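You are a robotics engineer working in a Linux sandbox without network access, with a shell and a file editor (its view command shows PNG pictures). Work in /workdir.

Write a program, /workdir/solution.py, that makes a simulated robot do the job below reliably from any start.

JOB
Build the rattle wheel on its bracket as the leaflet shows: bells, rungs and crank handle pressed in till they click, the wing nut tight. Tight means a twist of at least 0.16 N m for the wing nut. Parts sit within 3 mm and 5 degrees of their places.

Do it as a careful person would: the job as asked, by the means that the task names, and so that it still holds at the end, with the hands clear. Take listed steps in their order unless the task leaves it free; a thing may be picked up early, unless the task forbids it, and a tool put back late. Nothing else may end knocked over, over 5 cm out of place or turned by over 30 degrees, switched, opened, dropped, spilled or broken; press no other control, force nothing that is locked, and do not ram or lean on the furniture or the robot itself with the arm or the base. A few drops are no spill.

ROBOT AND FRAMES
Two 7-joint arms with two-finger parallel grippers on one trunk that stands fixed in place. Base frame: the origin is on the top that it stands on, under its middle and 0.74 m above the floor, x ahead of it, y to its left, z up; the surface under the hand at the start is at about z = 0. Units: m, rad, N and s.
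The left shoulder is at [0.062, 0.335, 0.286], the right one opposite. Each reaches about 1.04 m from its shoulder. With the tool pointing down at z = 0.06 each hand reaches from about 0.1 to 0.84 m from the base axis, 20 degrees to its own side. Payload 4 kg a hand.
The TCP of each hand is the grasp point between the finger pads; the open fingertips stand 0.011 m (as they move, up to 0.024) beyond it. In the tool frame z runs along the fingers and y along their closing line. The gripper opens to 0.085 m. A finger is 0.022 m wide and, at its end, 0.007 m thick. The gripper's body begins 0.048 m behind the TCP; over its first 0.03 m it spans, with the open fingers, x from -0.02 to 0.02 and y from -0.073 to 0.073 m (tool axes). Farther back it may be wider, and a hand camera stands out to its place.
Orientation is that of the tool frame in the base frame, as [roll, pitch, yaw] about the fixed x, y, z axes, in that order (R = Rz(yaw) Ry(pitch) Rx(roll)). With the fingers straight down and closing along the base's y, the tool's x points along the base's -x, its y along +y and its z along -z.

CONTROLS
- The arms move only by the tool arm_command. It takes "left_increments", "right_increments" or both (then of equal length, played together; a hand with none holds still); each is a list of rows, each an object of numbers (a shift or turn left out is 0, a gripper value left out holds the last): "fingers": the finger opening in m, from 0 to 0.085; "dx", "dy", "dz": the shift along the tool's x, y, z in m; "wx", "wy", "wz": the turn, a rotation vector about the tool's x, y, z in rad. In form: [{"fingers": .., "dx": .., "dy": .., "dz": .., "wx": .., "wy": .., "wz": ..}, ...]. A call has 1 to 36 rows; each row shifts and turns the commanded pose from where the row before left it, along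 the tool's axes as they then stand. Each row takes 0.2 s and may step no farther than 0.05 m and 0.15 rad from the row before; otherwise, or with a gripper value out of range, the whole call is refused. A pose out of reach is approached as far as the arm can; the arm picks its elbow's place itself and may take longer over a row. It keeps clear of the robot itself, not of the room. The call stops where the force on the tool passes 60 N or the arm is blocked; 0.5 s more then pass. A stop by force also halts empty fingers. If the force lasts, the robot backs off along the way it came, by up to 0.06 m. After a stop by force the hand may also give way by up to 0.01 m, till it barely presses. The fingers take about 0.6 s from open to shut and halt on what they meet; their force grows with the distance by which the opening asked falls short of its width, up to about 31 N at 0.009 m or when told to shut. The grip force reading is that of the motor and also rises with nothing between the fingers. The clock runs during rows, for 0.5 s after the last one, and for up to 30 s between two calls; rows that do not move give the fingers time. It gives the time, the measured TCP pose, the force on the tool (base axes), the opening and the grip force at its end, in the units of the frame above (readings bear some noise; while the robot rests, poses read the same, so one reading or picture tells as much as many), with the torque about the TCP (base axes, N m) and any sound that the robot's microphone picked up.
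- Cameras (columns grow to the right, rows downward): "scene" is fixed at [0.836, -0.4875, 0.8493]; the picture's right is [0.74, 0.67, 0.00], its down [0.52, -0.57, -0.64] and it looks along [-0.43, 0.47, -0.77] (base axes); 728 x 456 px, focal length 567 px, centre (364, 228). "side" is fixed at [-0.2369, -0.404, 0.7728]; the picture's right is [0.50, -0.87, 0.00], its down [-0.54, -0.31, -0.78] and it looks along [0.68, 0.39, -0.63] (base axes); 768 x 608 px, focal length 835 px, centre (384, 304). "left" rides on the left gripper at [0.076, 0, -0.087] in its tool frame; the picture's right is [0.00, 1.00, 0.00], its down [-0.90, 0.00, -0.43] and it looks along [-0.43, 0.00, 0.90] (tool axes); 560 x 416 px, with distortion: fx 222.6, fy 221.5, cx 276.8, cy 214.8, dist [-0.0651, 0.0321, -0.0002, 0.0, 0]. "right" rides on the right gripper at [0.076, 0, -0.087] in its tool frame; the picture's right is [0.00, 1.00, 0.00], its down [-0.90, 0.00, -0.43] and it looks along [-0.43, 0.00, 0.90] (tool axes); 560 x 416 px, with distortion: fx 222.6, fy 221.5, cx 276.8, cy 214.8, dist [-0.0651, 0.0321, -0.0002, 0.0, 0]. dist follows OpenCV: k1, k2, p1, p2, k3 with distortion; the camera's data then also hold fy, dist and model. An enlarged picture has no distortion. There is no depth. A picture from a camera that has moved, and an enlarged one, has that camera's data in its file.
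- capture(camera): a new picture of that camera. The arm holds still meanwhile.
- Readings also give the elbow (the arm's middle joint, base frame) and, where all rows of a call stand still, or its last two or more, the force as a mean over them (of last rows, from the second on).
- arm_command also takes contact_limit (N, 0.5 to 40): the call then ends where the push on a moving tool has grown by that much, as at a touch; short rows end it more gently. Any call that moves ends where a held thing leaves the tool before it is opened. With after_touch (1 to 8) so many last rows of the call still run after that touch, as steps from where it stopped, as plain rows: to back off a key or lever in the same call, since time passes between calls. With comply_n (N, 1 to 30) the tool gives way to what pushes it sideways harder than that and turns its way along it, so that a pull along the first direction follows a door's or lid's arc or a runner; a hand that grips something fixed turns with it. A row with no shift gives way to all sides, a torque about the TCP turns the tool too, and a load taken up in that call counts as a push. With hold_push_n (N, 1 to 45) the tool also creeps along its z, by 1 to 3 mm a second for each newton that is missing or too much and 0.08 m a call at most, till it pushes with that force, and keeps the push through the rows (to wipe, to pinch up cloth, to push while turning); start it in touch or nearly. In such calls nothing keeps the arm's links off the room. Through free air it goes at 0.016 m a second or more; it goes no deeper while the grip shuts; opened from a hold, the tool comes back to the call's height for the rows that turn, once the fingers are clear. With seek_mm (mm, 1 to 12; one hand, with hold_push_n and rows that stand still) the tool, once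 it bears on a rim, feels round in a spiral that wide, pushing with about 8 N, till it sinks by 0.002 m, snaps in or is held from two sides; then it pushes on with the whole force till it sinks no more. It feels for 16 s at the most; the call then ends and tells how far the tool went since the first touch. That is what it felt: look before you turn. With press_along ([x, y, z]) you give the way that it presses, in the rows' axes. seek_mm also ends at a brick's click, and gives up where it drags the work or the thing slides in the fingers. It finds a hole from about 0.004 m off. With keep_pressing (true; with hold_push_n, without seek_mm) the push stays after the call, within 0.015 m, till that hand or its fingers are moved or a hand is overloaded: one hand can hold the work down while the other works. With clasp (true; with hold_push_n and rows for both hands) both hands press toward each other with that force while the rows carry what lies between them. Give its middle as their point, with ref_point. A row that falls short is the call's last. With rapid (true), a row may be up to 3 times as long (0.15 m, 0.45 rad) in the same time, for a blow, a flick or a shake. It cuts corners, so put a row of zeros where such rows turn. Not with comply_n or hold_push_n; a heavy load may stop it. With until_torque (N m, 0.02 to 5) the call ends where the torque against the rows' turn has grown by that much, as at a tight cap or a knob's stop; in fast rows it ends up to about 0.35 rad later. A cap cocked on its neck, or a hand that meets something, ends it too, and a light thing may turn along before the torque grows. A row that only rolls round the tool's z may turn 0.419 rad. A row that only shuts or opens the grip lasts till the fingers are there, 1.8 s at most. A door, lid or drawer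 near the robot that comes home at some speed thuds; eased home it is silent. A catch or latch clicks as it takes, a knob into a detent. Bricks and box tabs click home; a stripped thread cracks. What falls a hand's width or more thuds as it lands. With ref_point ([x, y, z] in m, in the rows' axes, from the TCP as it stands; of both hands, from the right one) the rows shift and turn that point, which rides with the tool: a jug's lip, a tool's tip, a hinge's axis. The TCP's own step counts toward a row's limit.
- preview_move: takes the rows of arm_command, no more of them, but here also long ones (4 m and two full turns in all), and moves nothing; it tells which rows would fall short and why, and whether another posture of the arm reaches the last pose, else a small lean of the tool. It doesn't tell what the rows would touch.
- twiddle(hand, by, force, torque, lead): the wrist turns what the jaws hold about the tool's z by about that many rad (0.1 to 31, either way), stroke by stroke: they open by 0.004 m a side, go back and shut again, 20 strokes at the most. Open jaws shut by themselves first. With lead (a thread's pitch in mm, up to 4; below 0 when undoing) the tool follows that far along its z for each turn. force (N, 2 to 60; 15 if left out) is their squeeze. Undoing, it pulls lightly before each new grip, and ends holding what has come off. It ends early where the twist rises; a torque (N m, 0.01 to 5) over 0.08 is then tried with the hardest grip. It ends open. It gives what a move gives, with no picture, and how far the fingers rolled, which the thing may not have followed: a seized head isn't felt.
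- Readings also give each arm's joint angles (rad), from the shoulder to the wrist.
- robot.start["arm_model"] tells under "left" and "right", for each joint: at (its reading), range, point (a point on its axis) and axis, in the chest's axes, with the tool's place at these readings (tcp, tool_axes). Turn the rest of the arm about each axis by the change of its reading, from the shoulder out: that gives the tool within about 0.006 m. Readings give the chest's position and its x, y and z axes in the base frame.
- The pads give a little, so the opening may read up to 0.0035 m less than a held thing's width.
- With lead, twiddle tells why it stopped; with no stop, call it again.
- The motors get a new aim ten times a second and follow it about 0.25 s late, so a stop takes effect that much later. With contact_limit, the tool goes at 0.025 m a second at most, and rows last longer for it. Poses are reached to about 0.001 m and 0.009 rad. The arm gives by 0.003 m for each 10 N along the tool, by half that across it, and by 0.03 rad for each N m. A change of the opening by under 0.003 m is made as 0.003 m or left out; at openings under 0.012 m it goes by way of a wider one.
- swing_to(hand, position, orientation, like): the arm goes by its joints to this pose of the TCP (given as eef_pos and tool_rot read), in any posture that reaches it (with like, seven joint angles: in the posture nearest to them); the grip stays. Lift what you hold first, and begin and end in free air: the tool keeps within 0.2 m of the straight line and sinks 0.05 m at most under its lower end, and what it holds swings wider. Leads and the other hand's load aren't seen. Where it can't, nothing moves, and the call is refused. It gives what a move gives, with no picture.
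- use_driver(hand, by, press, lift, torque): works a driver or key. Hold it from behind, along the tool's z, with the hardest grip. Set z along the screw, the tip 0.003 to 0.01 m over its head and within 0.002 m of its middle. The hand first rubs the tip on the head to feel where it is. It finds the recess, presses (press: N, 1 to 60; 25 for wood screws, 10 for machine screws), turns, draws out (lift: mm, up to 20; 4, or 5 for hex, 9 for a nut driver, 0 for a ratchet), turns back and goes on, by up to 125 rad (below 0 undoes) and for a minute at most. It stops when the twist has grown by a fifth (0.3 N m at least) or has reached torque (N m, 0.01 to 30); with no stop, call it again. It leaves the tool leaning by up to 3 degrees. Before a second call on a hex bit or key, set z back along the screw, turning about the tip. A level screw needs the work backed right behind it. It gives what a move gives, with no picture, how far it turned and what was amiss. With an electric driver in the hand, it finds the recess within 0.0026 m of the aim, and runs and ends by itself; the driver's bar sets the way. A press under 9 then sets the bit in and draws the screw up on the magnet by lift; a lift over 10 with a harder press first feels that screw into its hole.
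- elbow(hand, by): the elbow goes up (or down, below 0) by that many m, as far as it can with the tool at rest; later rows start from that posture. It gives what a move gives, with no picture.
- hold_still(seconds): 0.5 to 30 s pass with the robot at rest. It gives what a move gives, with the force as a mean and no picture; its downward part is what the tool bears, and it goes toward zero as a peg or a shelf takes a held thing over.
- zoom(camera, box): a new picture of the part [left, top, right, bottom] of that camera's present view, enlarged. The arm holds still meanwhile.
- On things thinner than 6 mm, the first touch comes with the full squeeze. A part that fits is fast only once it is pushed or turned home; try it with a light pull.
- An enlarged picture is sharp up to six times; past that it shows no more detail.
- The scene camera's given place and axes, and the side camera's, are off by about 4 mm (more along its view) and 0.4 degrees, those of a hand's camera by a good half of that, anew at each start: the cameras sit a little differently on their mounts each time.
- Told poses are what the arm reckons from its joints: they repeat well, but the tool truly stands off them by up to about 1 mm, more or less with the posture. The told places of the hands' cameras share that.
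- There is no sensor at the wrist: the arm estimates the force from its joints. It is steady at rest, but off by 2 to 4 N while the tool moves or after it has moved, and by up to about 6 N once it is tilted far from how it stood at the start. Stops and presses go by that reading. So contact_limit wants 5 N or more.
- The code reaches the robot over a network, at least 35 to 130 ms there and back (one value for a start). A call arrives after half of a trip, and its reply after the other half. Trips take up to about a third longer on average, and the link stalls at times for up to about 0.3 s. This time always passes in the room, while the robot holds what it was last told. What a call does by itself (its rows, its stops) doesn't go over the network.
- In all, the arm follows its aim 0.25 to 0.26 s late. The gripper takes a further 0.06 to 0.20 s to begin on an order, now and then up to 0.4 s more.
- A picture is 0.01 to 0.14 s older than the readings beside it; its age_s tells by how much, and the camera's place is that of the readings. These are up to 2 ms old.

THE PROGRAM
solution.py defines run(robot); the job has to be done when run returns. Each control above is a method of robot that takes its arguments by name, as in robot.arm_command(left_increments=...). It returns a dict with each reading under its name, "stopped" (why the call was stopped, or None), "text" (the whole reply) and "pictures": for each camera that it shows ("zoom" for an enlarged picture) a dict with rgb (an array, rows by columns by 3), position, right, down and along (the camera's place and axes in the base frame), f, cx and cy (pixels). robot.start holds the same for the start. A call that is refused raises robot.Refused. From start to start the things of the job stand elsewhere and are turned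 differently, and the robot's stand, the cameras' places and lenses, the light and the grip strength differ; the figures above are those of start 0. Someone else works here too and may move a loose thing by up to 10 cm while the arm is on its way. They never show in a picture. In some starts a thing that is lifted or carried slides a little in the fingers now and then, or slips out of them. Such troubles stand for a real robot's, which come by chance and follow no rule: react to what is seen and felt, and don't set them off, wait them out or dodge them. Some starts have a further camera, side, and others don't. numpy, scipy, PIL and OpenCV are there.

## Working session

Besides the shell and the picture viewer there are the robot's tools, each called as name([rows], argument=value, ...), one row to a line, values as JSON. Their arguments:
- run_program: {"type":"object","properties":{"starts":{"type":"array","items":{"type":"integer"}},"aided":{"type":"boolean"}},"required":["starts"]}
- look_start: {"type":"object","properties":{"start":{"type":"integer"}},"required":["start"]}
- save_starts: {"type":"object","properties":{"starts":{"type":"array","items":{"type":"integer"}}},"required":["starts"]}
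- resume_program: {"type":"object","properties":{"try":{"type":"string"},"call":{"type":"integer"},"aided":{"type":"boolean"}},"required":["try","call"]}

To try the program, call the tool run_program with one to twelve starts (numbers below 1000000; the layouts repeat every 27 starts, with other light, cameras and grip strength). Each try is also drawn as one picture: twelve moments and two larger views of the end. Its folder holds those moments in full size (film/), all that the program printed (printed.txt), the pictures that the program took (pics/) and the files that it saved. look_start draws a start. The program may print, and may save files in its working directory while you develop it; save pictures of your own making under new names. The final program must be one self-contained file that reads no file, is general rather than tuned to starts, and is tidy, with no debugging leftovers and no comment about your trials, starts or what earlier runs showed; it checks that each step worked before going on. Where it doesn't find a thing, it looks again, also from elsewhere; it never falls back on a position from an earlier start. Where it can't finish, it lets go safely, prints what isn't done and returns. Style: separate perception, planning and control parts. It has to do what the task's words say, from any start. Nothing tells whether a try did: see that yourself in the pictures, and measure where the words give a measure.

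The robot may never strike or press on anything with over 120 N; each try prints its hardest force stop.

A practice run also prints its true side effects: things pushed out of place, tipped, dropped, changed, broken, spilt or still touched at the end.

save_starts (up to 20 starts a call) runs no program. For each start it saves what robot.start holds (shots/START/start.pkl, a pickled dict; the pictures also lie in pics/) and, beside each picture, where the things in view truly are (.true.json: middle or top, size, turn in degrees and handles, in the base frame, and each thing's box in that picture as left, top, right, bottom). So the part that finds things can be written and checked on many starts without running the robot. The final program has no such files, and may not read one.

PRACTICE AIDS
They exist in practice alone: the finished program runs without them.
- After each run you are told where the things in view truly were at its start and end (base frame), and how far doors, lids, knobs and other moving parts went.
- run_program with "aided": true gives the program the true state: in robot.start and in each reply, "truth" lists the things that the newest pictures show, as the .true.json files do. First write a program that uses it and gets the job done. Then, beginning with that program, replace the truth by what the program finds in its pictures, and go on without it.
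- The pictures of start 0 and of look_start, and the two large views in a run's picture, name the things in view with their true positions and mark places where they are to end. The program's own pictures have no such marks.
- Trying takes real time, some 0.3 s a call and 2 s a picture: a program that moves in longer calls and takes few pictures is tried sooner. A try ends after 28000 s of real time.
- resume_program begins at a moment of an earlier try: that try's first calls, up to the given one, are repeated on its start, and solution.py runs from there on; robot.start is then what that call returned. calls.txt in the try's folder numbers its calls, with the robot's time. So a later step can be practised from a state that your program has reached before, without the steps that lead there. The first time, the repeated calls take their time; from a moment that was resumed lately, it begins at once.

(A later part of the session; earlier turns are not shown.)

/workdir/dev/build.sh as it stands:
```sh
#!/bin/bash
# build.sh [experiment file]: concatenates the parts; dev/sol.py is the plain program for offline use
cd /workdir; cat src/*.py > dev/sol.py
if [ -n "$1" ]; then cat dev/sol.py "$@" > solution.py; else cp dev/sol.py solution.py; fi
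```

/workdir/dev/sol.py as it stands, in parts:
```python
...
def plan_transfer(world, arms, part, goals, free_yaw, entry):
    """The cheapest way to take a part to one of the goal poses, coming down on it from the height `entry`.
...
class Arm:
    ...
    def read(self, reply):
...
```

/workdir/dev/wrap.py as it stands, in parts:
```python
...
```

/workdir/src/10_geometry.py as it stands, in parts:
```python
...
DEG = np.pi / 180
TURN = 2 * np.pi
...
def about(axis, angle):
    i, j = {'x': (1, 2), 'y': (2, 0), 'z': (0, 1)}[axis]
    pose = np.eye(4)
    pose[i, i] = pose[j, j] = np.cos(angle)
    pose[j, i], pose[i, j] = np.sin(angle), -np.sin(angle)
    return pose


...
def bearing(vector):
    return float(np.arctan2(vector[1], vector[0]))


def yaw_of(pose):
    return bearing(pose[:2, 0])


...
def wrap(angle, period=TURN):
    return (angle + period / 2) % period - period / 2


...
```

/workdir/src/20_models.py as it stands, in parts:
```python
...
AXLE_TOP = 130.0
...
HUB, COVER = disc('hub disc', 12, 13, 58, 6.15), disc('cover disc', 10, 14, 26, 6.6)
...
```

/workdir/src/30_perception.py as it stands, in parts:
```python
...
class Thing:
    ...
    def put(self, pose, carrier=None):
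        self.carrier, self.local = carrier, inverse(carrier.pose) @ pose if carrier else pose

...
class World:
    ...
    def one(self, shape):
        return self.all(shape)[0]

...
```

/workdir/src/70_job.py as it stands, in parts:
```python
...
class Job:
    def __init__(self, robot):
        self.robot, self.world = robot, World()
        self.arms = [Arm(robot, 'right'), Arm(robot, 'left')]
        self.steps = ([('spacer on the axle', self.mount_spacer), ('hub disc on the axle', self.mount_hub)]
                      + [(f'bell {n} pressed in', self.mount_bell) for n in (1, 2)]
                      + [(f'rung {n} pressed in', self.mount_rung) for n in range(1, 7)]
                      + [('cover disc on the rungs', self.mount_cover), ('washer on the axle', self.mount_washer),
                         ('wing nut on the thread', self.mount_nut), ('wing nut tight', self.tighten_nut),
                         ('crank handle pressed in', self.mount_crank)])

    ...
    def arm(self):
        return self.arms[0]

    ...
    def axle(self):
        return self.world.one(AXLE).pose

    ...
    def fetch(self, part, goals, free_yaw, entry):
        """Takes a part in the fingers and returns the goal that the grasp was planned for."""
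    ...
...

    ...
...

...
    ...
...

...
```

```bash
        self.look_in_hand()

    def carry(self, goal):
        """Takes the held part to a pose."""
        self.travel(goal @ inverse(self.arm.held.local))

    def align(self, goal):
        self.arm.settle(goal @ inverse(self.arm.held.local))

    def let_go(self, pose, carrier=None):
        arm, part = self.arm, self.arm.held
        arm.held = None
        arm.set_gap(GRIPS[part.shape].width + ROOM_TO_CLOSE)
        part.put(pose, carrier)
        return part

    # ---- putting parts on the axle

    def on_axle(self, height, yaw=0.0):
        return upright(*apply(self.axle, (0, 0, height)), yaw)

    def height_on_axle(self):
        return self.arm.held.pose[2, 3] - self.axle[2, 3]

    def lower(self, height):
        """Lowers the held part to a height on the axle, and says whether it touched before."""
        return self.arm.nudge((0, 0, height - self.height_on_axle()), step=5, contact_limit=7)

    def hop(self, radius):
        """Taps the held part down around the spot where it bears, till it sinks; says whether it did."""
        arm, last = self.arm, np.zeros(3)
        level = arm.pose[2, 3]
        for offset in hop_pattern(radius):
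            arm.nudge((0, 0, 3.5), offset - last, (0, 0, 0), (0, 0, level - 2.5 - arm.aim[2, 3] - 3.5))
            last = offset
            if arm.pose[2, 3] < level - 1.7:
                return True
        arm.nudge((0, 0, 3.5), -last)
        return False

    def slide_down_axle(self, goal, height):
        """Brings the held part's bore over the axle's tip and shoulder, and lowers it to a height."""
        above = self.on_axle(AXLE_TOP + 5, yaw_of(goal))
        self.carry(above)
        self.check_hold()
        self.align(above)
        for _ in range(4):
            if not self.lower(height) or self.height_on_axle() < AXLE_SHOULDER - 3:
                return
            if not self.hop(1.6 if self.height_on_axle() > AXLE_TOP - 3 else 0.6):
                break
        raise Setback(f'the {self.arm.held.shape.name} did not go onto the axle')

    def confirm_on_axle(self, part):
        """Checks in a picture that a ring lies at its height on the axle."""
        shape = part.shape
        self.stand_off(self.axle, AXLE_TOP, 15)
        view = self.arm.look(apply(part.pose, (0, 0, shape.height)), 50)
        screens = self.world.screens(part)
        fix = fit([view], shape, part.pose, (0.4, 0.4, 3, 0, 0, 0), screens, widths=(14, 8, 4, 3))
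        if fix.support < CLUTTER or abs(fix.pose[2, 3] - part.pose[2, 3]) > 2.5:
            raise Impasse(f'the {shape.name} does not lie in its place')
        part.mounted = True

    def mount_spacer(self):
        part, release = self.world.one(SPACER), 64
        goal = self.fetch(part, [self.on_axle(release)], True, AXLE_TOP + 12)
        self.slide_down_axle(goal, release)
        self.confirm_on_axle(self.let_go(self.on_axle(SEATS[SPACER])))

    def mount_washer(self):
        part = self.world.one(WASHER)
        goal = self.fetch(part, [self.on_axle(SEATS[WASHER])], True, AXLE_TOP + 12)
        self.slide_down_axle(goal, SEATS[WASHER] + 0.5)
        self.confirm_on_axle(self.let_go(self.on_axle(SEATS[WASHER])))

    def final_spin(self):
        return yaw_of(self.world.one(BRACKET).pose) + CRANK_FROM_EYE

    def mount_hub(self):
        part = self.world.one(HUB)
        goal = self.fetch(part, [self.on_axle(SEATS[HUB])], True, AXLE_TOP + 12)
        self.slide_down_axle(goal, SEATS[HUB] - 2)
        if self.height_on_axle() > SEATS[HUB] + 2.5:
            raise Setback('the hub disc stuck on the axle')
        self.let_go(self.on_axle(SEATS[HUB], yaw_of(part.pose)))
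        self.inspect(part)

    def inspect(self, disc_thing):
        self.stand_off(self.axle, AXLE_TOP, 15)
        self.watch_wheel(disc_thing)
        if abs(disc_thing.pose[2, 3] - self.axle[2, 3] - SEATS[disc_thing.shape]) > 2.5:
            raise Impasse(f'the {disc_thing.shape.name} does not lie in its place')
        disc_thing.mounted = True

    def spin_wheel(self, disc_thing, yaw, period, tolerance):
        """Turns the wheel by the boss of a disc till that disc has the yaw."""
        grip = Grip(GRIPS[disc_thing.shape].width, disc_thing.shape.height - 13)
        arm, hub = self.arm, self.world.one(HUB)
        for _ in range(6):
            angle = wrap(yaw - yaw_of(disc_thing.pose), period)
            if abs(angle) < tolerance:
                return
            tool, angle = plan_stroke(self.world, arm, disc_thing, grip, angle)
            if tool is None:
                raise Impasse('no way to reach the wheel to turn it')
            self.travel(shift(z=15) @ tool, grip.width + ROOM_TO_CLOSE)
            arm.settle(tool)
            arm.set_gap(0)
            centre = shift(*disc_thing.pose[:3, 3])
            turns = [centre @ about('z', each) @ inverse(centre)
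                     for each in np.linspace(0, angle, int(abs(angle) / 0.12) + 2)[1:]]
            arm.run([turn @ arm.aim for turn in turns + turns[-1:]])
            hub.put(turns[-1] @ hub.pose)
            arm.set_gap(grip.width + ROOM_TO_CLOSE)
            arm.glide(arm.line(shift(z=25) @ arm.aim, 13))
            self.watch_wheel(disc_thing)
        raise Setback('the wheel did not turn as it should')

    def mount_cover(self):
        part, hub = self.world.one(COVER), self.world.one(HUB)
        seat = shift(z=SEATS[COVER] - SEATS[HUB])
        goal = self.fetch(part, [hub.pose @ seat, hub.pose @ seat @ about('z', np.pi)], False, AXLE_TOP + 12)
        self.slide_down_axle(goal, SEATS[COVER] - 2)
        if self.height_on_axle() > SEATS[COVER] + 2.5:
            raise Setback('the cover disc did not go over the rungs')
        self.let_go(goal, hub)
        self.inspect(part)

    # ---- pressing parts in

    def free_sockets(self, shape):
        """The places on a disc that still wait for a part of this shape, in the disc's frame."""
        disc_shape, seat, _ = SOCKETS[shape]
        places = [on_circle(RUNG_CIRCLE, angle) for angle in HOLE_ANGLES] if shape is RUNG else PEGS[disc_shape][1]
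        taken = [thing.local for thing in self.world.all(shape) if thing.mounted]
        return [place @ shift(z=seat) for place in places if all(apart(place, other) > 5 for other in taken)]

    def press_in(self, shape):
        world = self.world
        disc_thing, depth = world.one(SOCKETS[shape][0]), SOCKETS[shape][2]
        part = min(self.loose(shape), key=lambda thing: apart(thing.pose, self.axle))
        sockets = self.free_sockets(shape)
        goal = self.fetch(part, [disc_thing.pose @ socket for socket in sockets], True, 112)
        socket = min(sockets, key=lambda each: apart(disc_thing.pose @ each, goal))
        arm = self.arm

        def over_socket(height):
            place = disc_thing.pose @ socket
            return shift(*place[:3, 3] + (0, 0, height)) @ about('z', yaw_of(goal))

        self.carry(over_socket(depth + 8))
        self.watch_wheel(disc_thing)
        self.check_hold()
        self.align(over_socket(depth + 3))
        arm.sounds.clear()
        arm.nudge((0, 0, -depth - 6), step=4, contact_limit=7)
        if not arm.heard('snap', 'click'):
            if part.pose[2, 3] - over_socket(0)[2, 3] > depth - 2:
                raise Setback(f'the {shape.name} missed its place')
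            arm.push_down(15)
        self.let_go(disc_thing.pose @ socket, disc_thing)
        if not arm.heard('snap', 'click'):
            self.thumb_press(part)
        part.mounted = True

    def thumb_press(self, part):
        """Presses on a part's top with the shut fingers till it clicks."""
        arm = self.arm
        tool = plan_stance(self.world, arm, part.pose, Grip(0, part.shape.height), 0, part)
        if tool is None:
            raise Impasse(f'no way to reach the top of the {part.shape.name}')
        arm.glide(arm.line(shift(z=part.shape.height - GRIPS[part.shape].floor + 8) @ arm.aim, 10))
        self.travel(shift(z=6) @ tool, 0)
        arm.nudge((0, 0, -10), step=4, contact_limit=7)
        for force in (28, 45):
            if not arm.heard('snap', 'click'):
                arm.push_down(force)
        arm.nudge((0, 0, 18))
        if not arm.heard('snap', 'click'):
            raise Impasse(f'the {part.shape.name} did not click')

    def mount_bell(self):
        self.press_in(BELL)

    def mount_rung(self):
        self.press_in(RUNG)

    def mount_crank(self):
        self.press_in(CRANK)

    def mount_nut(self):
        raise Impasse('not written')

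    def tighten_nut(self):
        raise Impasse('not written')

    def work(self):
        while self.steps:
            self.steps[0][1]()
            self.steps.pop(0)


def run(robot):
    job = Job(robot)
    job.survey()
    job.work()
E
cat > dev/wrap.py <<'E'


# ---------------- dev wrapper (not part of the final program) ----------------
import sys, os, pickle, time, traceback, copyreg, json
np.set_printoptions(precision=2, suppress=True, linewidth=200)
_G = globals()
def _x(p): return '(%.1f %.1f %.1f y%.1f l%.1f)' % (*p[:3, 3], yaw_of(p) / DEG, lean_of(p) / DEG)
def _t(p): return '(%.1f %.1f %.1f h%.0f t%.1f)' % (*p[:3, 3], wrap(heading_of(p)) / DEG, np.sign(p[2, 0]) * (180 - lean_of(p) / DEG))
class _Proxy:
    def __init__(s, robot, n0=0):
        s._r, s.start, s.Refused, s.n, s.last, s.truth = robot, robot.start, robot.Refused, n0, robot.start, None
        s.pic = 0
    def __getattr__(s, name):
        f = getattr(s._r, name)
        def call(**kw):
            s.n += 1
            r = f(**kw); s.truth = r.get('truth', s.truth)
            if 'pictures' in r and r['pictures']:
                s.pic += 1
                for p in r['pictures'].values(): p['_id'] = s.pic
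            if 'clock' in r:
                s.last = r
                h = kw.get('hand') or ('left' if 'left_increments' in kw else 'right')
                rows = kw.get(h + '_increments', [])
                p = shift(*np.array(r[h + '_eef_pos']) * 1e3); p[:3, :3] = Rotation.from_euler('xyz', r[h + '_tool_rot']).as_matrix()
                extra = [l[:150] for l in r['text'].split('\n') if not l.startswith(('left_', 'right_', 'right joints', 'left joints', 'chest', 'clock', 'stopped'))]
                opt = ' '.join('%s=%s' % (k[:7], v) for k, v in kw.items() if not k.endswith('increments') and k not in ('press_along', 'hand'))
                q = r[h + '_joint angles']
                print('  #%d %.0fs %s%s %s n%d %s F%s Tz%.2f g%.1f q3 %.2f q7 %.2f %s %s' % (s.n, r['clock'], h[0], '' if name == 'arm_command' else ' ' + name, _t(p), len(rows), opt, r[h + '_ft_force'], r[h + '_torque'][2], r[h + '_finger_gap'] * 1e3, q[2], q[6], (r['stopped'] or '')[:110], extra or ''))
            return r
        return call
def _shape_by_name(n): return next(v for v in _G.values() if isinstance(v, Shape) and v.name == n and v is not FULL_HOLDER)
def _state(job):
    th = job.world.things
    def cid(t): return None if t.carrier is None else (th.index(t.carrier) if isinstance(t.carrier, Thing) else t.carrier.side)
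    plain = lambda o, skip: {k: v for k, v in o.__dict__.items() if k not in skip and isinstance(v, (np.ndarray, int, float, str, bool, tuple, type(None)))and not isinstance(v, (Fix, Transfer))}
    return dict(things=[(t.shape.name, cid(t), plain(t, ())) for t in th], left=len(job.steps), n=job.robot.n, job=plain(job, ()),
                arms=[(dict(a.__dict__, robot=None, held=None)) for a in job.arms])
def _restore(job, st):
    job.world.things = [Thing(_shape_by_name(n), np.eye(4)) for n, _, _ in st['things']]
    by = {a.side: a for a in job.arms}; job.arms = [by[a['side']] for a in st['arms']]
    for a, d in zip(job.arms, st['arms']): a.__dict__.update(dict(d, robot=job.robot))
    for t, (_, c, d) in zip(job.world.things, st['things']):
        t.__dict__.update(d); t.carrier = None if c is None else (by[c] if isinstance(c, str) else job.world.things[c])
    job.__dict__.update(st['job']); job.steps = job.steps[len(job.steps) - st['left']:]
_VIEWS = []
_view_init = View.__init__
def _vi(self, picture, camera=None, screens=Solids()):
    _view_init(self, picture, camera, screens); self.id = picture.get('_id', 0); self.fits = []
    _VIEWS.append(dict(id=self.id, camera=self.camera, screens=screens.items, f=picture['f'], cx=picture['cx'], cy=picture['cy'], fits=self.fits))
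View.__init__ = _vi
_depth = [0]
def _trace(name):
    f = _G[name]
    def g(*a, **k):
        _depth[0] += 1; t = time.time()
        try: r = f(*a, **k)
        finally: _depth[0] -= 1
        if _depth[0] == 0:
            dt = ' %.1fs' % (time.time() - t) if time.time() - t > .5 else ''
            if isinstance(r, Fix):
                vs = a[0] if isinstance(a[0], list) else [a[0]]
                d = untwist(inverse(a[2]) @ r.pose)
                print('    %s %s pic%s %s sup %.2f n%d d%s%s' % (name, a[1].name, [v.id for v in vs], _x(r.pose), r.support, r.count, np.round(d * [1, 1, 1, 1 / DEG, 1 / DEG, 1 / DEG], 1), dt))
                scr = k.get('screens', next((x for x in a if isinstance(x, Solids)), Solids()))
                for v in vs: v.fits.append(dict(name=a[1].name, guess=a[2], pose=r.pose, support=r.support, screens=scr.items, pts=v.project(v.visible_edges(a[1], r.pose, scr, 6)[0])))
            elif isinstance(r, Transfer): print('    plan cost %.2f %s pick %s place %s%s' % (r.cost, r.arm.side, _t(a[2].pose @ r.grasp), _t(r.goal @ r.grasp), dt))
            elif name == 'find_on_table': print('    find', a[1].name, [('%.2f' % s, _x(p)) for s, p in r[:1]], ['%.2f' % s for s, p in r[1:4]], dt)
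            elif name == 'calibrate_mount': print('    mount', r[0][:3, 3] - CAMERA_MOUNT[:3, 3], untwist(inverse(CAMERA_MOUNT) @ r[0])[3:] * 1e3, _x(r[1]), r[2:])
            elif r is None or dt: print('    %s -> %s%s' % (name, 'None' if r is None else 'ok', dt))
        return r
    _G[name] = g
for _n in ('fit', 'locate', 'find_on_table', 'turn_to_pegs', 'calibrate_mount', 'plan_transfer', 'plan_stance', 'plan_stroke') + tuple(_G.get('_MORE', ())): _trace(_n)
def _truth(job, name):
    for t in job.robot.truth or []:
        if name.split()[-1] in t['name'] or name.split()[0] in t['name']: print('      truth', t['name'], np.round(np.array(t['centre']) * 1e3), 'yaw', t['yaw'], 'tilt', t['tilt'])
class _Steps(list):
    def pop(s, i):
        r = list.pop(s, i); job = s.job
        print('== done', r[0], 'call', job.robot.n, 'left', len(s), 't', job.robot.last['clock'], 'real %.0f' % (time.time() - _T0))
        pickle.dump(_state(job), open('state_%d.pkl' % job.robot.n, 'wb'))
        return r
_T0 = time.time()
_real_run = run
_job_init = Job.__init__
_JOB = []
def _ji(self, robot):
    _job_init(self, robot); _JOB.append(self); self.steps = _Steps(self.steps); self.steps.job = self
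Job.__init__ = _ji
def run(robot):
    out = sys.stdout; sys.stdout = open('out.txt', 'w', buffering=1)
    try:
        if 'RESUME' in _G:
            st = pickle.load(open('/workdir/runs/%s/state_%d.pkl' % RESUME, 'rb'))
            rb = _Proxy(robot, st['n']); s0 = pickle.load(open('/workdir/shots/0/start.pkl', 'rb')); real = rb.start; rb.start = dict(s0, **{k: v for k, v in real.items() if k != 'pictures'})
            job = Job(rb); _restore(job, st); job.steps = _Steps(job.steps); job.steps.job = job
            (_G.get('experiment') or Job.work)(job)
        elif 'experiment' in _G: experiment(Job(_Proxy(robot)))
        else: _real_run(_Proxy(robot))
    except Exception: traceback.print_exc(file=sys.stdout)
    pickle.dump(_VIEWS, open('views.pkl', 'wb'))
    if _JOB: pickle.dump(_state(_JOB[0]), open('state_%d.pkl' % _JOB[0].robot.n, 'wb'))
    sys.stdout = out
    L = open('out.txt').read().split('\n')
    print('\n'.join(l[:160] for l in L if not l.startswith(('  ', '== done')))[-700:]); print([l for l in L if l.startswith('== done')][-1:])
E
dev/build.sh dev/wrap.py
cat > dev/t6.py <<'E'
from dv import *
import sol
class Fake:
    Refused=Exception
    def __init__(s,st): s.start=st
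for s in map(int,sys.argv[1:]):
    job=Job(Fake(start(s))); job.park=lambda a:0; job.calibrate=lambda:0
    try: W=pickle.load(open(f'/workdir/tmp/w{s}.pkl','rb'))
    except Exception:
        job.survey(); W=[(t.shape.name,t.pose) for t in job.world.things]; pickle.dump(W,open(f'/workdir/tmp/w{s}.pkl','wb'))
    job.world=w=World(); S={v.name:v for v in vars(sol).values() if isinstance(v,Shape) and v is not FULL_HOLDER}
    for n,p in W: w.add(S[n],p)
    job.arms.sort(key=job.awkwardness)
    T=lambda p:'h%4.0f t%3.0f r%3.0f'%(roll_of(job.arm,p)/DEG,np.sign(p[2,0])*(180-lean_of(p)/DEG),np.linalg.norm(wrist_of(p)-job.arm.shoulder))
    print('start',s,job.arm.side,[round(job.awkwardness(a)) for a in job.arms])
    def do(part,goals,free,entry,carrier=None,final=None):
        t=time.time(); p=plan_transfer(w,job.arms,part,goals,free,entry)
        print('  %-12s'%part.shape.name,'none' if p is None else '%5.2f %s pick %s place %s'%(p.cost,p.arm.side[0],T(part.pose@p.grasp),T(p.goal@p.grasp)),'%.1fs'%(time.time()-t))
        part.put(final if final is not None else p.goal if p else goals[0],carrier); part.mounted=True
    do(w.one(SPACER),[job.on_axle(64)],True,142,final=job.on_axle(16))
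    hub=w.one(HUB); do(hub,[job.on_axle(30)],True,142); hub.put(job.on_axle(30,job.final_spin()))
    for sh in [BELL]*2+[RUNG]*6:
        part=min(job.loose(sh),key=lambda t:apart(t.pose,job.axle)); do(part,[hub.pose@k for k in job.free_sockets(sh)],True,112,hub)
    c=w.one(COVER); do(c,[hub.pose@shift(z=58),hub.pose@shift(z=58)@about('z',np.pi)],False,142,hub,hub.pose@shift(z=58))
    do(w.one(WASHER),[job.on_axle(114)],True,142); do(w.one(NUT),[job.on_axle(126)],True,142)
    do(w.one(CRANK),[c.pose@k for k in job.free_sockets(CRANK)],True,130,c)
E
(python3 dev/t6.py 0 3 > tmp/o1 2>&1 & python3 dev/t6.py 4 12 > tmp/o2 2>&1; wait); cat tmp/o1 tmp/o2
```

```text
start 0 right [0, 264]
  spacer        1.11 r pick h  60 t  0 r484 place h  60 t  0 r495 0.5s
  hub disc      0.45 r pick h  58 t  0 r317 place h  60 t  0 r495 0.2s
  bell          1.56 r pick h  60 t 10 r470 place h -18 t 10 r416 1.0s
  bell          1.93 r pick h  66 t-10 r566 place h -13 t-10 r569 0.9s
  rung          0.35 r pick h  59 t  0 r547 place h  65 t  0 r489 0.6s
  rung          0.36 r pick h  64 t  0 r523 place h  70 t  0 r511 0.5s
  rung          0.48 r pick h  62 t  0 r589 place h  47 t  0 r457 0.4s
  rung          0.51 r pick h  51 t  0 r568 place h  44 t  0 r539 0.4s
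  rung          0.58 r pick h  79 t  0 r633 place h 101 t  0 r469 0.3s
  rung          0.62 r pick h  53 t  0 r613 place h -11 t  0 r529 0.2s
  cover disc    0.59 r pick h  34 t  0 r456 place h  45 t  0 r504 0.2s
  washer        1.18 r pick h -14 t  0 r532 place h -15 t  0 r509 0.6s
  wing nut      1.33 r pick h  67 t  0 r580 place h  60 t  0 r513 0.1s
  crank handle  0.61 r pick h  -2 t  0 r594 place h -13 t  0 r548 0.2s
start 3 right [205, 399]
  spacer        1.17 r pick h  59 t  0 r409 place h  60 t  0 r426 0.5s
  hub disc      1.90 r pick h   3 t-10 r297 place h   0 t-10 r477 0.3s
  bell          1.66 r pick h  59 t 10 r407 place h -19 t 10 r347 1.1s
  bell          1.96 r pick h  51 t-10 r509 place h -13 t-10 r498 0.9s
  rung          0.59 r pick h  93 t  0 r472 place h  81 t  0 r420 0.6s
  rung          0.50 r pick h  74 t  0 r507 place h  69 t  0 r442 0.5s
  rung          0.50 r pick h  52 t  0 r510 place h  46 t  0 r388 0.4s
  rung          0.52 r pick h  48 t  0 r542 place h  43 t  0 r470 0.4s
  rung          0.61 r pick h  70 t  0 r549 place h 100 t  0 r401 0.3s
  rung          0.63 r pick h   6 t  0 r579 place h -11 t  0 r460 0.2s
  cover disc    0.70 r pick h   3 t  0 r493 place h  45 t  0 r436 0.2s
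  washer        1.21 r pick h -13 t  0 r452 place h -15 t  0 r441 0.7s
  wing nut      1.35 r pick h  55 t  0 r495 place h  45 t  0 r446 0.1s
  crank handle  0.65 r pick h  -0 t  0 r520 place h -14 t  0 r480 0.2s
start 4 right [1108, 1281]
  spacer        1.97 r pick h  52 t 10 r624 place h   5 t 10 r671 0.7s
  hub disc      2.87 r pick h   4 t 30 r701 place h -14 t 30 r563 0.1s
  bell          1.98 r pick h  72 t 10 r620 place h   5 t 10 r643 1.0s
  bell          7.84 r pick h-121 t 50 r678 place h   6 t 50 r491 2.1s
  rung          1.08 r pick h -18 t  0 r624 place h -27 t  0 r689 1.1s
  rung          1.17 r pick h  34 t 10 r564 place h  39 t 10 r649 1.0s
  rung          1.90 r pick h  65 t 20 r521 place h  38 t 20 r672 1.1s
  rung          1.95 r pick h -17 t 10 r510 place h -47 t 10 r687 1.1s
  rung          2.16 r pick h  80 t 20 r499 place h  60 t 20 r670 1.0s
  rung          2.60 r pick h  -2 t 20 r405 place h -11 t 20 r658 0.9s
  cover disc    3.03 r pick h   3 t 30 r699 place h  25 t 30 r576 0.1s
  washer        1.81 r pick h -15 t 10 r562 place h   5 t 10 r681 0.7s
  wing nut      2.10 r pick h  53 t 10 r537 place h   5 t 10 r684 0.1s
  crank handle  0.82 r pick h  33 t  0 r549 place h   5 t  0 r691 0.3s
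start 12 right [230, 2900]
  spacer        1.20 r pick h  24 t  0 r601 place h  29 t  0 r557 0.5s
  hub disc      1.89 r pick h -43 t 20 r675 place h -38 t 20 r465 0.2s
  bell          1.81 r pick h  -3 t-10 r618 place h  -1 t-10 r633 1.2s
  bell          1.86 r pick h  42 t 10 r490 place h  -2 t 10 r474 0.9s
  rung          0.63 r pick h -55 t  0 r499 place h -66 t  0 r562 0.6s
  rung          0.48 r pick h -59 t  0 r532 place h -59 t  0 r596 0.5s
  rung          0.51 r pick h -74 t  0 r462 place h -64 t  0 r523 0.4s
  rung          0.45 r pick h -48 t  0 r498 place h -57 t  0 r560 0.4s
  rung          0.60 r pick h  41 t  0 r429 place h  57 t  0 r597 0.3s
  rung          0.63 r pick h  37 t  0 r466 place h  61 t  0 r522 0.2s
  cover disc    0.70 r pick h -44 t  0 r598 place h  59 t  0 r565 0.3s
  washer        1.11 r pick h -55 t  0 r571 place h -61 t  0 r569 0.6s
  wing nut      1.41 r pick h  21 t  0 r544 place h  14 t  0 r573 0.1s
  crank handle  0.60 r pick h -41 t  0 r504 place h  -1 t  0 r526 0.2s
```

```bash
cd /workdir; python3 - <<'E'
s=open('src/70_job.py').read()
s=s.replace('''        sockets = self.free_sockets(shape)
        goal = self.fetch''','''        sockets = self.free_sockets(shape)
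        self.present(disc_thing, part, sockets)
        goal = self.fetch''')
s=s.replace('''    def press_in(self, shape):
''','''    def present(self, disc_thing, part, sockets):
        """Turns a free socket toward the arm, if none is handy as the wheel stands."""
        hub = self.world.one(HUB)

        def cost_after(angle):
            before = hub.pose
            hub.put(before @ about('z', angle))
            plan = plan_transfer(self.world, [self.arm], part, [disc_thing.pose @ each for each in sockets], True, 112)
            hub.put(before)
            return plan.cost if plan else np.inf

        as_it_stands = cost_after(0.0)
        if as_it_stands > 3.2:
            near = bearing(self.arm.shoulder - self.axle[:3, 3]) - yaw_of(disc_thing.pose)
            angle = min((wrap(near - bearing(each[:3, 3])) for each in sockets), key=abs)
            if cost_after(angle) + 1 < as_it_stands:
                self.spin_wheel(disc_thing, yaw_of(disc_thing.pose) + angle, TURN, 15 * DEG)

    def press_in(self, shape):
''')
s=s.replace('''        goal = self.fetch(part, [hub.pose @ seat, hub.pose @ seat @ about('z', np.pi)], False, AXLE_TOP + 12)
''','''
        def goals():
            return [hub.pose @ seat, hub.pose @ seat @ about('z', np.pi)]

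        plan = plan_transfer(self.world, [self.arm], part, goals(), False, AXLE_TOP + 12)
        if plan is None or plan.cost > 3.2:
            freer = plan_transfer(self.world, [self.arm], part, goals()[:1], True, AXLE_TOP + 12)
            if freer and (plan is None or freer.cost + 1 < plan.cost):
                self.spin_wheel(hub, yaw_of(freer.goal), np.pi, 15 * DEG)
        self.inspect(hub)
        goal = self.fetch(part, goals(), False, AXLE_TOP + 12)
''')
s=s.replace('''('cover disc on the rungs', self.mount_cover), ('washer''','''('cover disc on the rungs', self.mount_cover), ('wheel set as in the leaflet', self.set_wheel),
                         ('washer''')
s=s.replace('''    # ---- pressing parts in
''','''    def set_wheel(self):
        self.spin_wheel(self.world.one(COVER), self.final_spin(), TURN, 2 * DEG)

    # ---- pressing parts in
''')
open('src/70_job.py','w').write(s)
s=open('dev/wrap.py').read()
s=s.replace('''_T0 = time.time()
''','''_T0 = time.time()
_lih = Job.look_in_hand
def _lih2(self):
    r = _lih(self); part = self.arm.held; print('      in hand, expected', _x(part.pose)); _truth(self, part.shape.name, part.pose); return r
Job.look_in_hand = _lih2
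''').replace('''def _truth(job, name):
    for t in job.robot.truth or []:
        if name.split()[-1] in t['name'] or name.split()[0] in t['name']: print(''','''def _truth(job, name, near):
    T = [t for t in job.robot.truth or [] if name in t['name']]
    for t in sorted(T, key=lambda t: np.linalg.norm(np.array(t['centre']) * 1e3 - near[:3, 3]))[:1]:
        print(''')
open('dev/wrap.py','w').write(s)
E
dev/build.sh dev/wrap.py; python3 -c "import solution"
```

```text
(no output)
```

run_program(starts=[2,4], aided=true)

```text
start 2: the program ran to its end; ended at 264 s after 176 calls; force stops 0; side effects: rr rung6 is still touched; picture: runs/011_start2/film.png
truly, at the start (base frame, m): axle spacer middle [0.494, -0.121, 0.027], turned -96.0 degrees; hub disc middle [0.26, -0.124, 0.029], turned -57.0 degrees; cover disc middle [0.211, 0.036, 0.013], turned 93.0 degrees; nylon washer middle [0.544, -0.126, 0.029], turned -96.0 degrees; spool rung middle [0.505, -0.022, 0.037], turned -96.0 degrees; spool rung middle [0.51, 0.028, 0.037], turned -96.0 degrees; spool rung middle [0.554, -0.027, 0.037], turned -96.0 degrees; spool rung middle [0.56, 0.023, 0.037], turned -96.0 degrees; spool rung middle [0.604, -0.032, 0.037], turned -96.0 degrees; spool rung middle [0.609, 0.017, 0.037], turned -96.0 degrees; brass bell middle [0.499, -0.071, 0.034], turned -96.0 degrees; brass bell middle [0.549, -0.077, 0.034], turned -96.0 degrees; crank handle middle [0.599, -0.082, 0.035], turned -96.0 degrees; wing nut middle [0.594, -0.132, 0.03], turned 74.0 degrees; parts holder middle [0.552, -0.052, 0.016], turned -6.0 degrees; rattle wheel leaflet middle [0.462, 0.324, 0.133], turned -3.0 degrees
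truly, at the end (base frame, m): axle spacer middle [0.4, 0.015, 0.023], turned -79.0 degrees; hub disc middle [0.4, 0.015, 0.059], turned -58.0 degrees; cover disc middle [0.211, 0.036, 0.013], turned 93.0 degrees; nylon washer middle [0.544, -0.126, 0.029], turned -96.0 degrees; spool rung middle [0.421, 0.054, 0.066], turned -74.0 degrees; spool rung middle [0.379, -0.024, 0.067], turned -41.0 degrees; spool rung middle [0.377, 0.052, 0.066], turned -89.0 degrees; spool rung middle [0.423, -0.023, 0.066], turned -89.0 degrees; spool rung middle [0.604, -0.032, 0.037], turned -96.0 degrees; spool rung middle [0.441, 0.016, 0.074], turned -132.0 degrees; brass bell middle [0.423, 0.002, 0.056], turned -34.0 degrees; brass bell middle [0.377, 0.027, 0.057], turned 138.0 degrees; crank handle middle [0.599, -0.082, 0.035], turned -96.0 degrees; wing nut middle [0.594, -0.132, 0.03], turned 74.0 degrees; parts holder middle [0.552, -0.052, 0.016], turned -6.0 degrees; rattle wheel leaflet middle [0.462, 0.324, 0.133], turned -3.0 degrees
Traceback (most recent call last):
<run_path>.Setback: the rung missed its place

['== done rung 4 pressed in call 163 left 8 t 246.8 real 275']

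start 4: the program ran to its end; ended at 142 s after 78 calls; force stops 0; side effects: rr back is still touched; rr bell1 is still touched; picture: runs/011_start4/film.png
truly, at the start (base frame, m): axle spacer middle [0.608, 0.027, 0.027], turned 96.0 degrees; hub disc middle [0.808, 0.091, 0.029], turned -88.0 degrees; cover disc middle [0.883, -0.093, 0.013], turned 153.0 degrees; nylon washer middle [0.558, 0.022, 0.029], turned 96.0 degrees; spool rung middle [0.617, -0.073, 0.037], turned 96.0 degrees; spool rung middle [0.622, -0.123, 0.037], turned 96.0 degrees; spool rung middle [0.568, -0.078, 0.037], turned 96.0 degrees; spool rung middle [0.572, -0.127, 0.037], turned 96.0 degrees; spool rung middle [0.518, -0.083, 0.037], turned 96.0 degrees; spool rung middle [0.523, -0.132, 0.037], turned 96.0 degrees; brass bell middle [0.612, -0.023, 0.034], turned 96.0 degrees; brass bell middle [0.563, -0.028, 0.034], turned 96.0 degrees; crank handle middle [0.513, -0.033, 0.035], turned 96.0 degrees; wing nut middle [0.508, 0.017, 0.03], turned -94.0 degrees; rattle wheel leaflet middle [0.684, -0.314, 0.133], turned 175.0 degrees; parts holder middle [0.565, -0.053, 0.016], turned -174.0 degrees
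truly, at the end (base frame, m): axle spacer middle [0.7, -0.014, 0.023], turned 62.0 degrees; hub disc middle [0.7, -0.015, 0.059], turned -10.0 degrees; cover disc middle [0.883, -0.093, 0.013], turned 153.0 degrees; nylon washer middle [0.558, 0.022, 0.029], turned 96.0 degrees; spool rung middle [0.617, -0.073, 0.037], turned 96.0 degrees; spool rung middle [0.622, -0.123, 0.037], turned 96.0 degrees; spool rung middle [0.568, -0.078, 0.037], turned 96.0 degrees; spool rung middle [0.572, -0.127, 0.037], turned 96.0 degrees; spool rung middle [0.518, -0.083, 0.037], turned 96.0 degrees; spool rung middle [0.523, -0.132, 0.037], turned 96.0 degrees; brass bell middle [0.677, -0.023, 0.056], turned 129.0 degrees; brass bell middle [0.563, -0.028, 0.034], turned 96.0 degrees; crank handle middle [0.513, -0.033, 0.035], turned 96.0 degrees; wing nut middle [0.508, 0.017, 0.03], turned -94.0 degrees; parts holder middle [0.565, -0.053, 0.016], turned -174.0 degrees; rattle wheel leaflet middle [0.684, -0.314, 0.133], turned 175.0 degrees
Traceback (most recent call last):
<run_path>.Impasse: the bell did not click

['== done hub disc on the axle call 49 left 14 t 94.4 real 100']
```

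```bash
cd /workdir && ls && wc -l src/* dev/wrap.py && ls runs && cat src/10_geometry.py
```

```text
dev
pics
runs
shots
solution.py
src
start0
tmp
  249 src/10_geometry.py
  128 src/20_models.py
  343 src/30_perception.py
  213 src/50_planning.py
  141 src/60_control.py
  475 src/70_job.py
  110 dev/wrap.py
 1659 total
001_start0
003_start0
004_start0
005_start0
006_start0
007_start0
008_start0
009_start0
010_start0
011_start2
011_start4
"""Builds the rattle wheel on its bracket, in the order of the leaflet.

Parts of this file: geometry, the models of the things, perception, planning, control, the job.
Lengths are in mm and angles in rad; poses are 4 x 4 matrices in the robot's base frame.
"""
import functools
from collections import namedtuple

import cv2
import numpy as np
from scipy.ndimage import gaussian_filter1d, maximum_filter
from scipy.optimize import least_squares
from scipy.spatial.transform import Rotation

# ======================================================================================
# Geometry
# ======================================================================================

DEG = np.pi / 180
TURN = 2 * np.pi


def shift(x=0.0, y=0.0, z=0.0):
    pose = np.eye(4)
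    pose[:3, 3] = x, y, z
    return pose


def twist(step):
    """The pose made of a shift (first three numbers) and a rotation vector (last three)."""
    pose = shift(*step[:3])
    pose[:3, :3] = Rotation.from_rotvec(step[3:]).as_matrix()
    return pose


def untwist(pose):
    return np.r_[pose[:3, 3], Rotation.from_matrix(pose[:3, :3]).as_rotvec()]


def about(axis, angle):
    i, j = {'x': (1, 2), 'y': (2, 0), 'z': (0, 1)}[axis]
    pose = np.eye(4)
    pose[i, i] = pose[j, j] = np.cos(angle)
    pose[j, i], pose[i, j] = np.sin(angle), -np.sin(angle)
    return pose


def upright(x, y, z, yaw=0.0):
    return shift(x, y, z) @ about('z', yaw)


def on_circle(radius, angle, z=0.0):
    return shift(radius * np.cos(angle), radius * np.sin(angle), z)


def inverse(pose):
    result = np.eye(4)
    result[:3, :3] = pose[:3, :3].T
    result[:3, 3] = -pose[:3, :3].T @ pose[:3, 3]
    return result


def apply(pose, points):
    return np.asarray(points, float) @ pose[:3, :3].T + pose[:3, 3]


def bearing(vector):
    return float(np.arctan2(vector[1], vector[0]))


def yaw_of(pose):
    return bearing(pose[:2, 0])


def lean_of(pose):
    """The angle between a pose's z and the vertical."""
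    return float(np.arccos(np.clip(pose[2, 2], -1, 1)))


def apart(a, b):
    """The level distance of two poses."""
    return float(np.linalg.norm(a[:2, 3] - b[:2, 3]))


def wrap(angle, period=TURN):
    return (angle + period / 2) % period - period / 2


def unit(vectors):
    return vectors / np.maximum(np.linalg.norm(vectors, axis=-1, keepdims=True), 1e-12)


class Solids:
    """A set of boxes and cylinders, to tell what hides a point and what is in the way."""

    def __init__(self, items=()):
        self.items = list(items)  # (pose of the middle, half sizes, is a cylinder)

    @staticmethod
    def box(x, y, z):
        low, high = np.sort(np.array([x, y, z], float)).T
        return Solids([(shift(*(low + high) / 2), (high - low) / 2, False)])

    @staticmethod
    def cylinder(radius, z):
        return Solids([(shift(z=np.mean(z)), np.array([radius, radius, np.ptp(z) / 2]), True)])

    def __add__(self, other):
        return Solids(self.items + other.items)

    def moved(self, pose):
        return Solids((pose @ middle, half, curved) for middle, half, curved in self.items)

    def distances(self, points, far=30.0):
        """For each solid, how near the points come to it: below 0 inside, `far` at the most."""
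        result = np.full(len(self.items), far)
        for index, (middle, half, curved) in enumerate(self.items):
            offsets = points - middle[:3, 3]
            offsets = offsets[np.einsum('ij,ij->i', offsets, offsets) < (np.linalg.norm(half) + far) ** 2]
            if not len(offsets):
                continue
            local = np.abs(offsets @ middle[:3, :3])
            if curved:
                beyond = np.c_[np.hypot(local[:, 0], local[:, 1]) - half[0], local[:, 2] - half[2]]
            else:
                beyond = local - half
            outside = np.linalg.norm(np.maximum(beyond, 0), axis=1)
            result[index] = min(far, (outside + np.minimum(beyond.max(1), 0)).min())
        return result

    def hide(self, eye, points, slack=0.15):
        """Which of the points the solids hide from the eye."""
        if not self.items or not len(points):
            return np.zeros(len(points), bool)
        middles, half, curved = (np.array(column) for column in zip(*self.items))
        half = np.maximum(half - slack, 1e-3)[:, None]
        start = np.einsum('mi,mij->mj', eye - middles[:, :3, 3], middles[:, :3, :3])[:, None]
        ray = (points - eye) @ middles[:, :3, :3]
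        ray[np.abs(ray) < 1e-9] = 1e-9
        one, other = (-half - start) / ray, (half - start) / ray
        enter, leave = np.minimum(one, other).max(2), np.maximum(one, other).min(2)
        a = (ray[..., :2] ** 2).sum(2)
        b = (ray[..., :2] * start[..., :2]).sum(2)
        square = b * b - a * ((start[..., :2] ** 2).sum(2) - half[..., 0] ** 2)
        root = np.sqrt(np.maximum(square, 0))
        enter = np.where(curved[:, None], np.maximum(enter, (-b - root) / a), enter)
        leave = np.where(curved[:, None], np.minimum(leave, (-b + root) / a), leave)
        return ((enter < leave) & (enter < 1) & (leave > 0)).any(0)

    def surface(self, step):
        """Points on the solids' surfaces."""
        clouds = [np.zeros((0, 3))]
        for middle, half, curved in self.items:
            axes = [np.linspace(-h, h, int(np.ceil(2 * h / step)) + 1) for h in half]
            if curved:
                angles = np.linspace(0, TURN, max(8, int(TURN * half[0] / step)), endpoint=False)
                ring = np.c_[np.cos(angles), np.sin(angles)]
                layers = [(half[0], z) for z in axes[2]]
                layers += [(r, z) for r in np.arange(0, half[0] - step / 2, step) for z in axes[2][[0, -1]]]
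                cloud = np.vstack([np.c_[r * ring, np.full(len(ring), z)] for r, z in layers])
            else:
                cloud = np.stack(np.meshgrid(*axes), -1).reshape(-1, 3)
                cloud = cloud[(np.abs(cloud) > half - 1e-6).any(1)]
            clouds.append(apply(middle, cloud))
        return np.vstack(clouds)


class Lathe:
    """A turned surface. Its profile of (radius, height) runs with the material on its left."""

    def __init__(self, *profile):
        self.profile = np.array(profile, float)
        along = np.diff(self.profile, axis=0)
        self.lengths = np.linalg.norm(along, axis=1)
        self.normals = unit(along)[:, ::-1] * [1, -1]

    def edges(self, eye, step):
        """Points and directions of the outline and the creases that show to the eye."""
        range_, toward = max(np.hypot(eye[0], eye[1]), 1e-6), bearing(eye)
        points, directions = [np.zeros((0, 3))], [np.zeros((0, 3))]
        for (r, z), before, after in zip(self.profile[1:-1], self.normals, self.normals[1:]):
            angles = np.linspace(0, TURN, max(10, int(TURN * r / step)), endpoint=False)
            sight = np.c_[range_ * np.cos(angles) - r, np.full(len(angles), eye[2] - z)]
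            front_before, front_after = sight @ before > 0, sight @ after > 0
            convex = before[0] * after[1] - before[1] * after[0] > 0
            shown = (convex & (front_before != front_after)) | (front_before & front_after & (before @ after < 0.5))
            angles = angles[shown] + toward
            points.append(np.c_[r * np.cos(angles), r * np.sin(angles), np.full(len(angles), z)])
            directions.append(np.c_[-np.sin(angles), np.cos(angles), np.zeros(len(angles))])
        for a, b, normal, length in zip(self.profile, self.profile[1:], self.normals, self.lengths):
            cosine = (a[0] - normal[1] * (eye[2] - a[1]) / max(normal[0], 1e-6)) / range_
            count = int(round(length / step))
            if normal[0] < 0.05 or abs(cosine) >= 1 or not count:
                continue
            r, z = (a + (b - a) * (np.arange(count)[:, None] + 0.5) / count).T
            for angle in toward + np.arccos(cosine) * np.array([1, -1]):
                out = np.array([np.cos(angle), np.sin(angle)])
                points.append(np.c_[r[:, None] * out, z])
                directions.append(np.tile(np.r_[-normal[1] * out, normal[0]], (count, 1)))
        return np.vstack(points), np.vstack(directions)


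class Outline:
    """Straight edges through a row of corners."""

    def __init__(self, corners, closed=True):
        corners = np.array(corners, float)
        self.corners = np.vstack([corners, corners[:1]]) if closed else corners

    def edges(self, eye, step):
        along = np.diff(self.corners, axis=0)
        ends = np.r_[0, np.cumsum(np.linalg.norm(along, axis=1))]
        count = max(2, int(ends[-1] / step))
        spots = (np.arange(count) + 0.5) / count * ends[-1]
        side = np.searchsorted(ends, spots) - 1
        directions = unit(along)[side]
        return self.corners[side] + directions * (spots - ends[side])[:, None], directions


class Shape:
    """A rigid thing: the pieces whose edges can be seen, and the solids that fill it."""

    def __init__(self, name, pieces, solids, level, hull=None):
        self.name = name
        self.pieces = [p if isinstance(p, tuple) else (p, np.eye(4)) for p in pieces]
        self.solids = solids  # lies within the thing
        self.hull = hull or solids  # holds the thing
        self.level = level  # the height at which most of its edges lie
        self.cloud = self.hull.surface(5.0)
        self.radius, self.height = np.hypot(*self.cloud[:, :2].T).max(), self.cloud[:, 2].max()

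    def edges(self, pose, eye, step):
        points, directions = [], []
        for piece, place in self.pieces:
            at = pose @ place
            p, d = piece.edges(apply(inverse(at), eye), step)
            points.append(apply(at, p))
            directions.append(d @ at[:3, :3].T)
        return np.vstack(points), np.vstack(directions)

    def joined(self, others):
        """This shape with others, given as (shape, pose in this one's frame), as one thing."""
        pieces, solids = list(self.pieces), self.solids
        for other, place in others:
            pieces += [(piece, place @ at) for piece, at in other.pieces]
            solids = solids + other.solids.moved(place)
        return Shape(self.name, pieces, solids, self.level)
```

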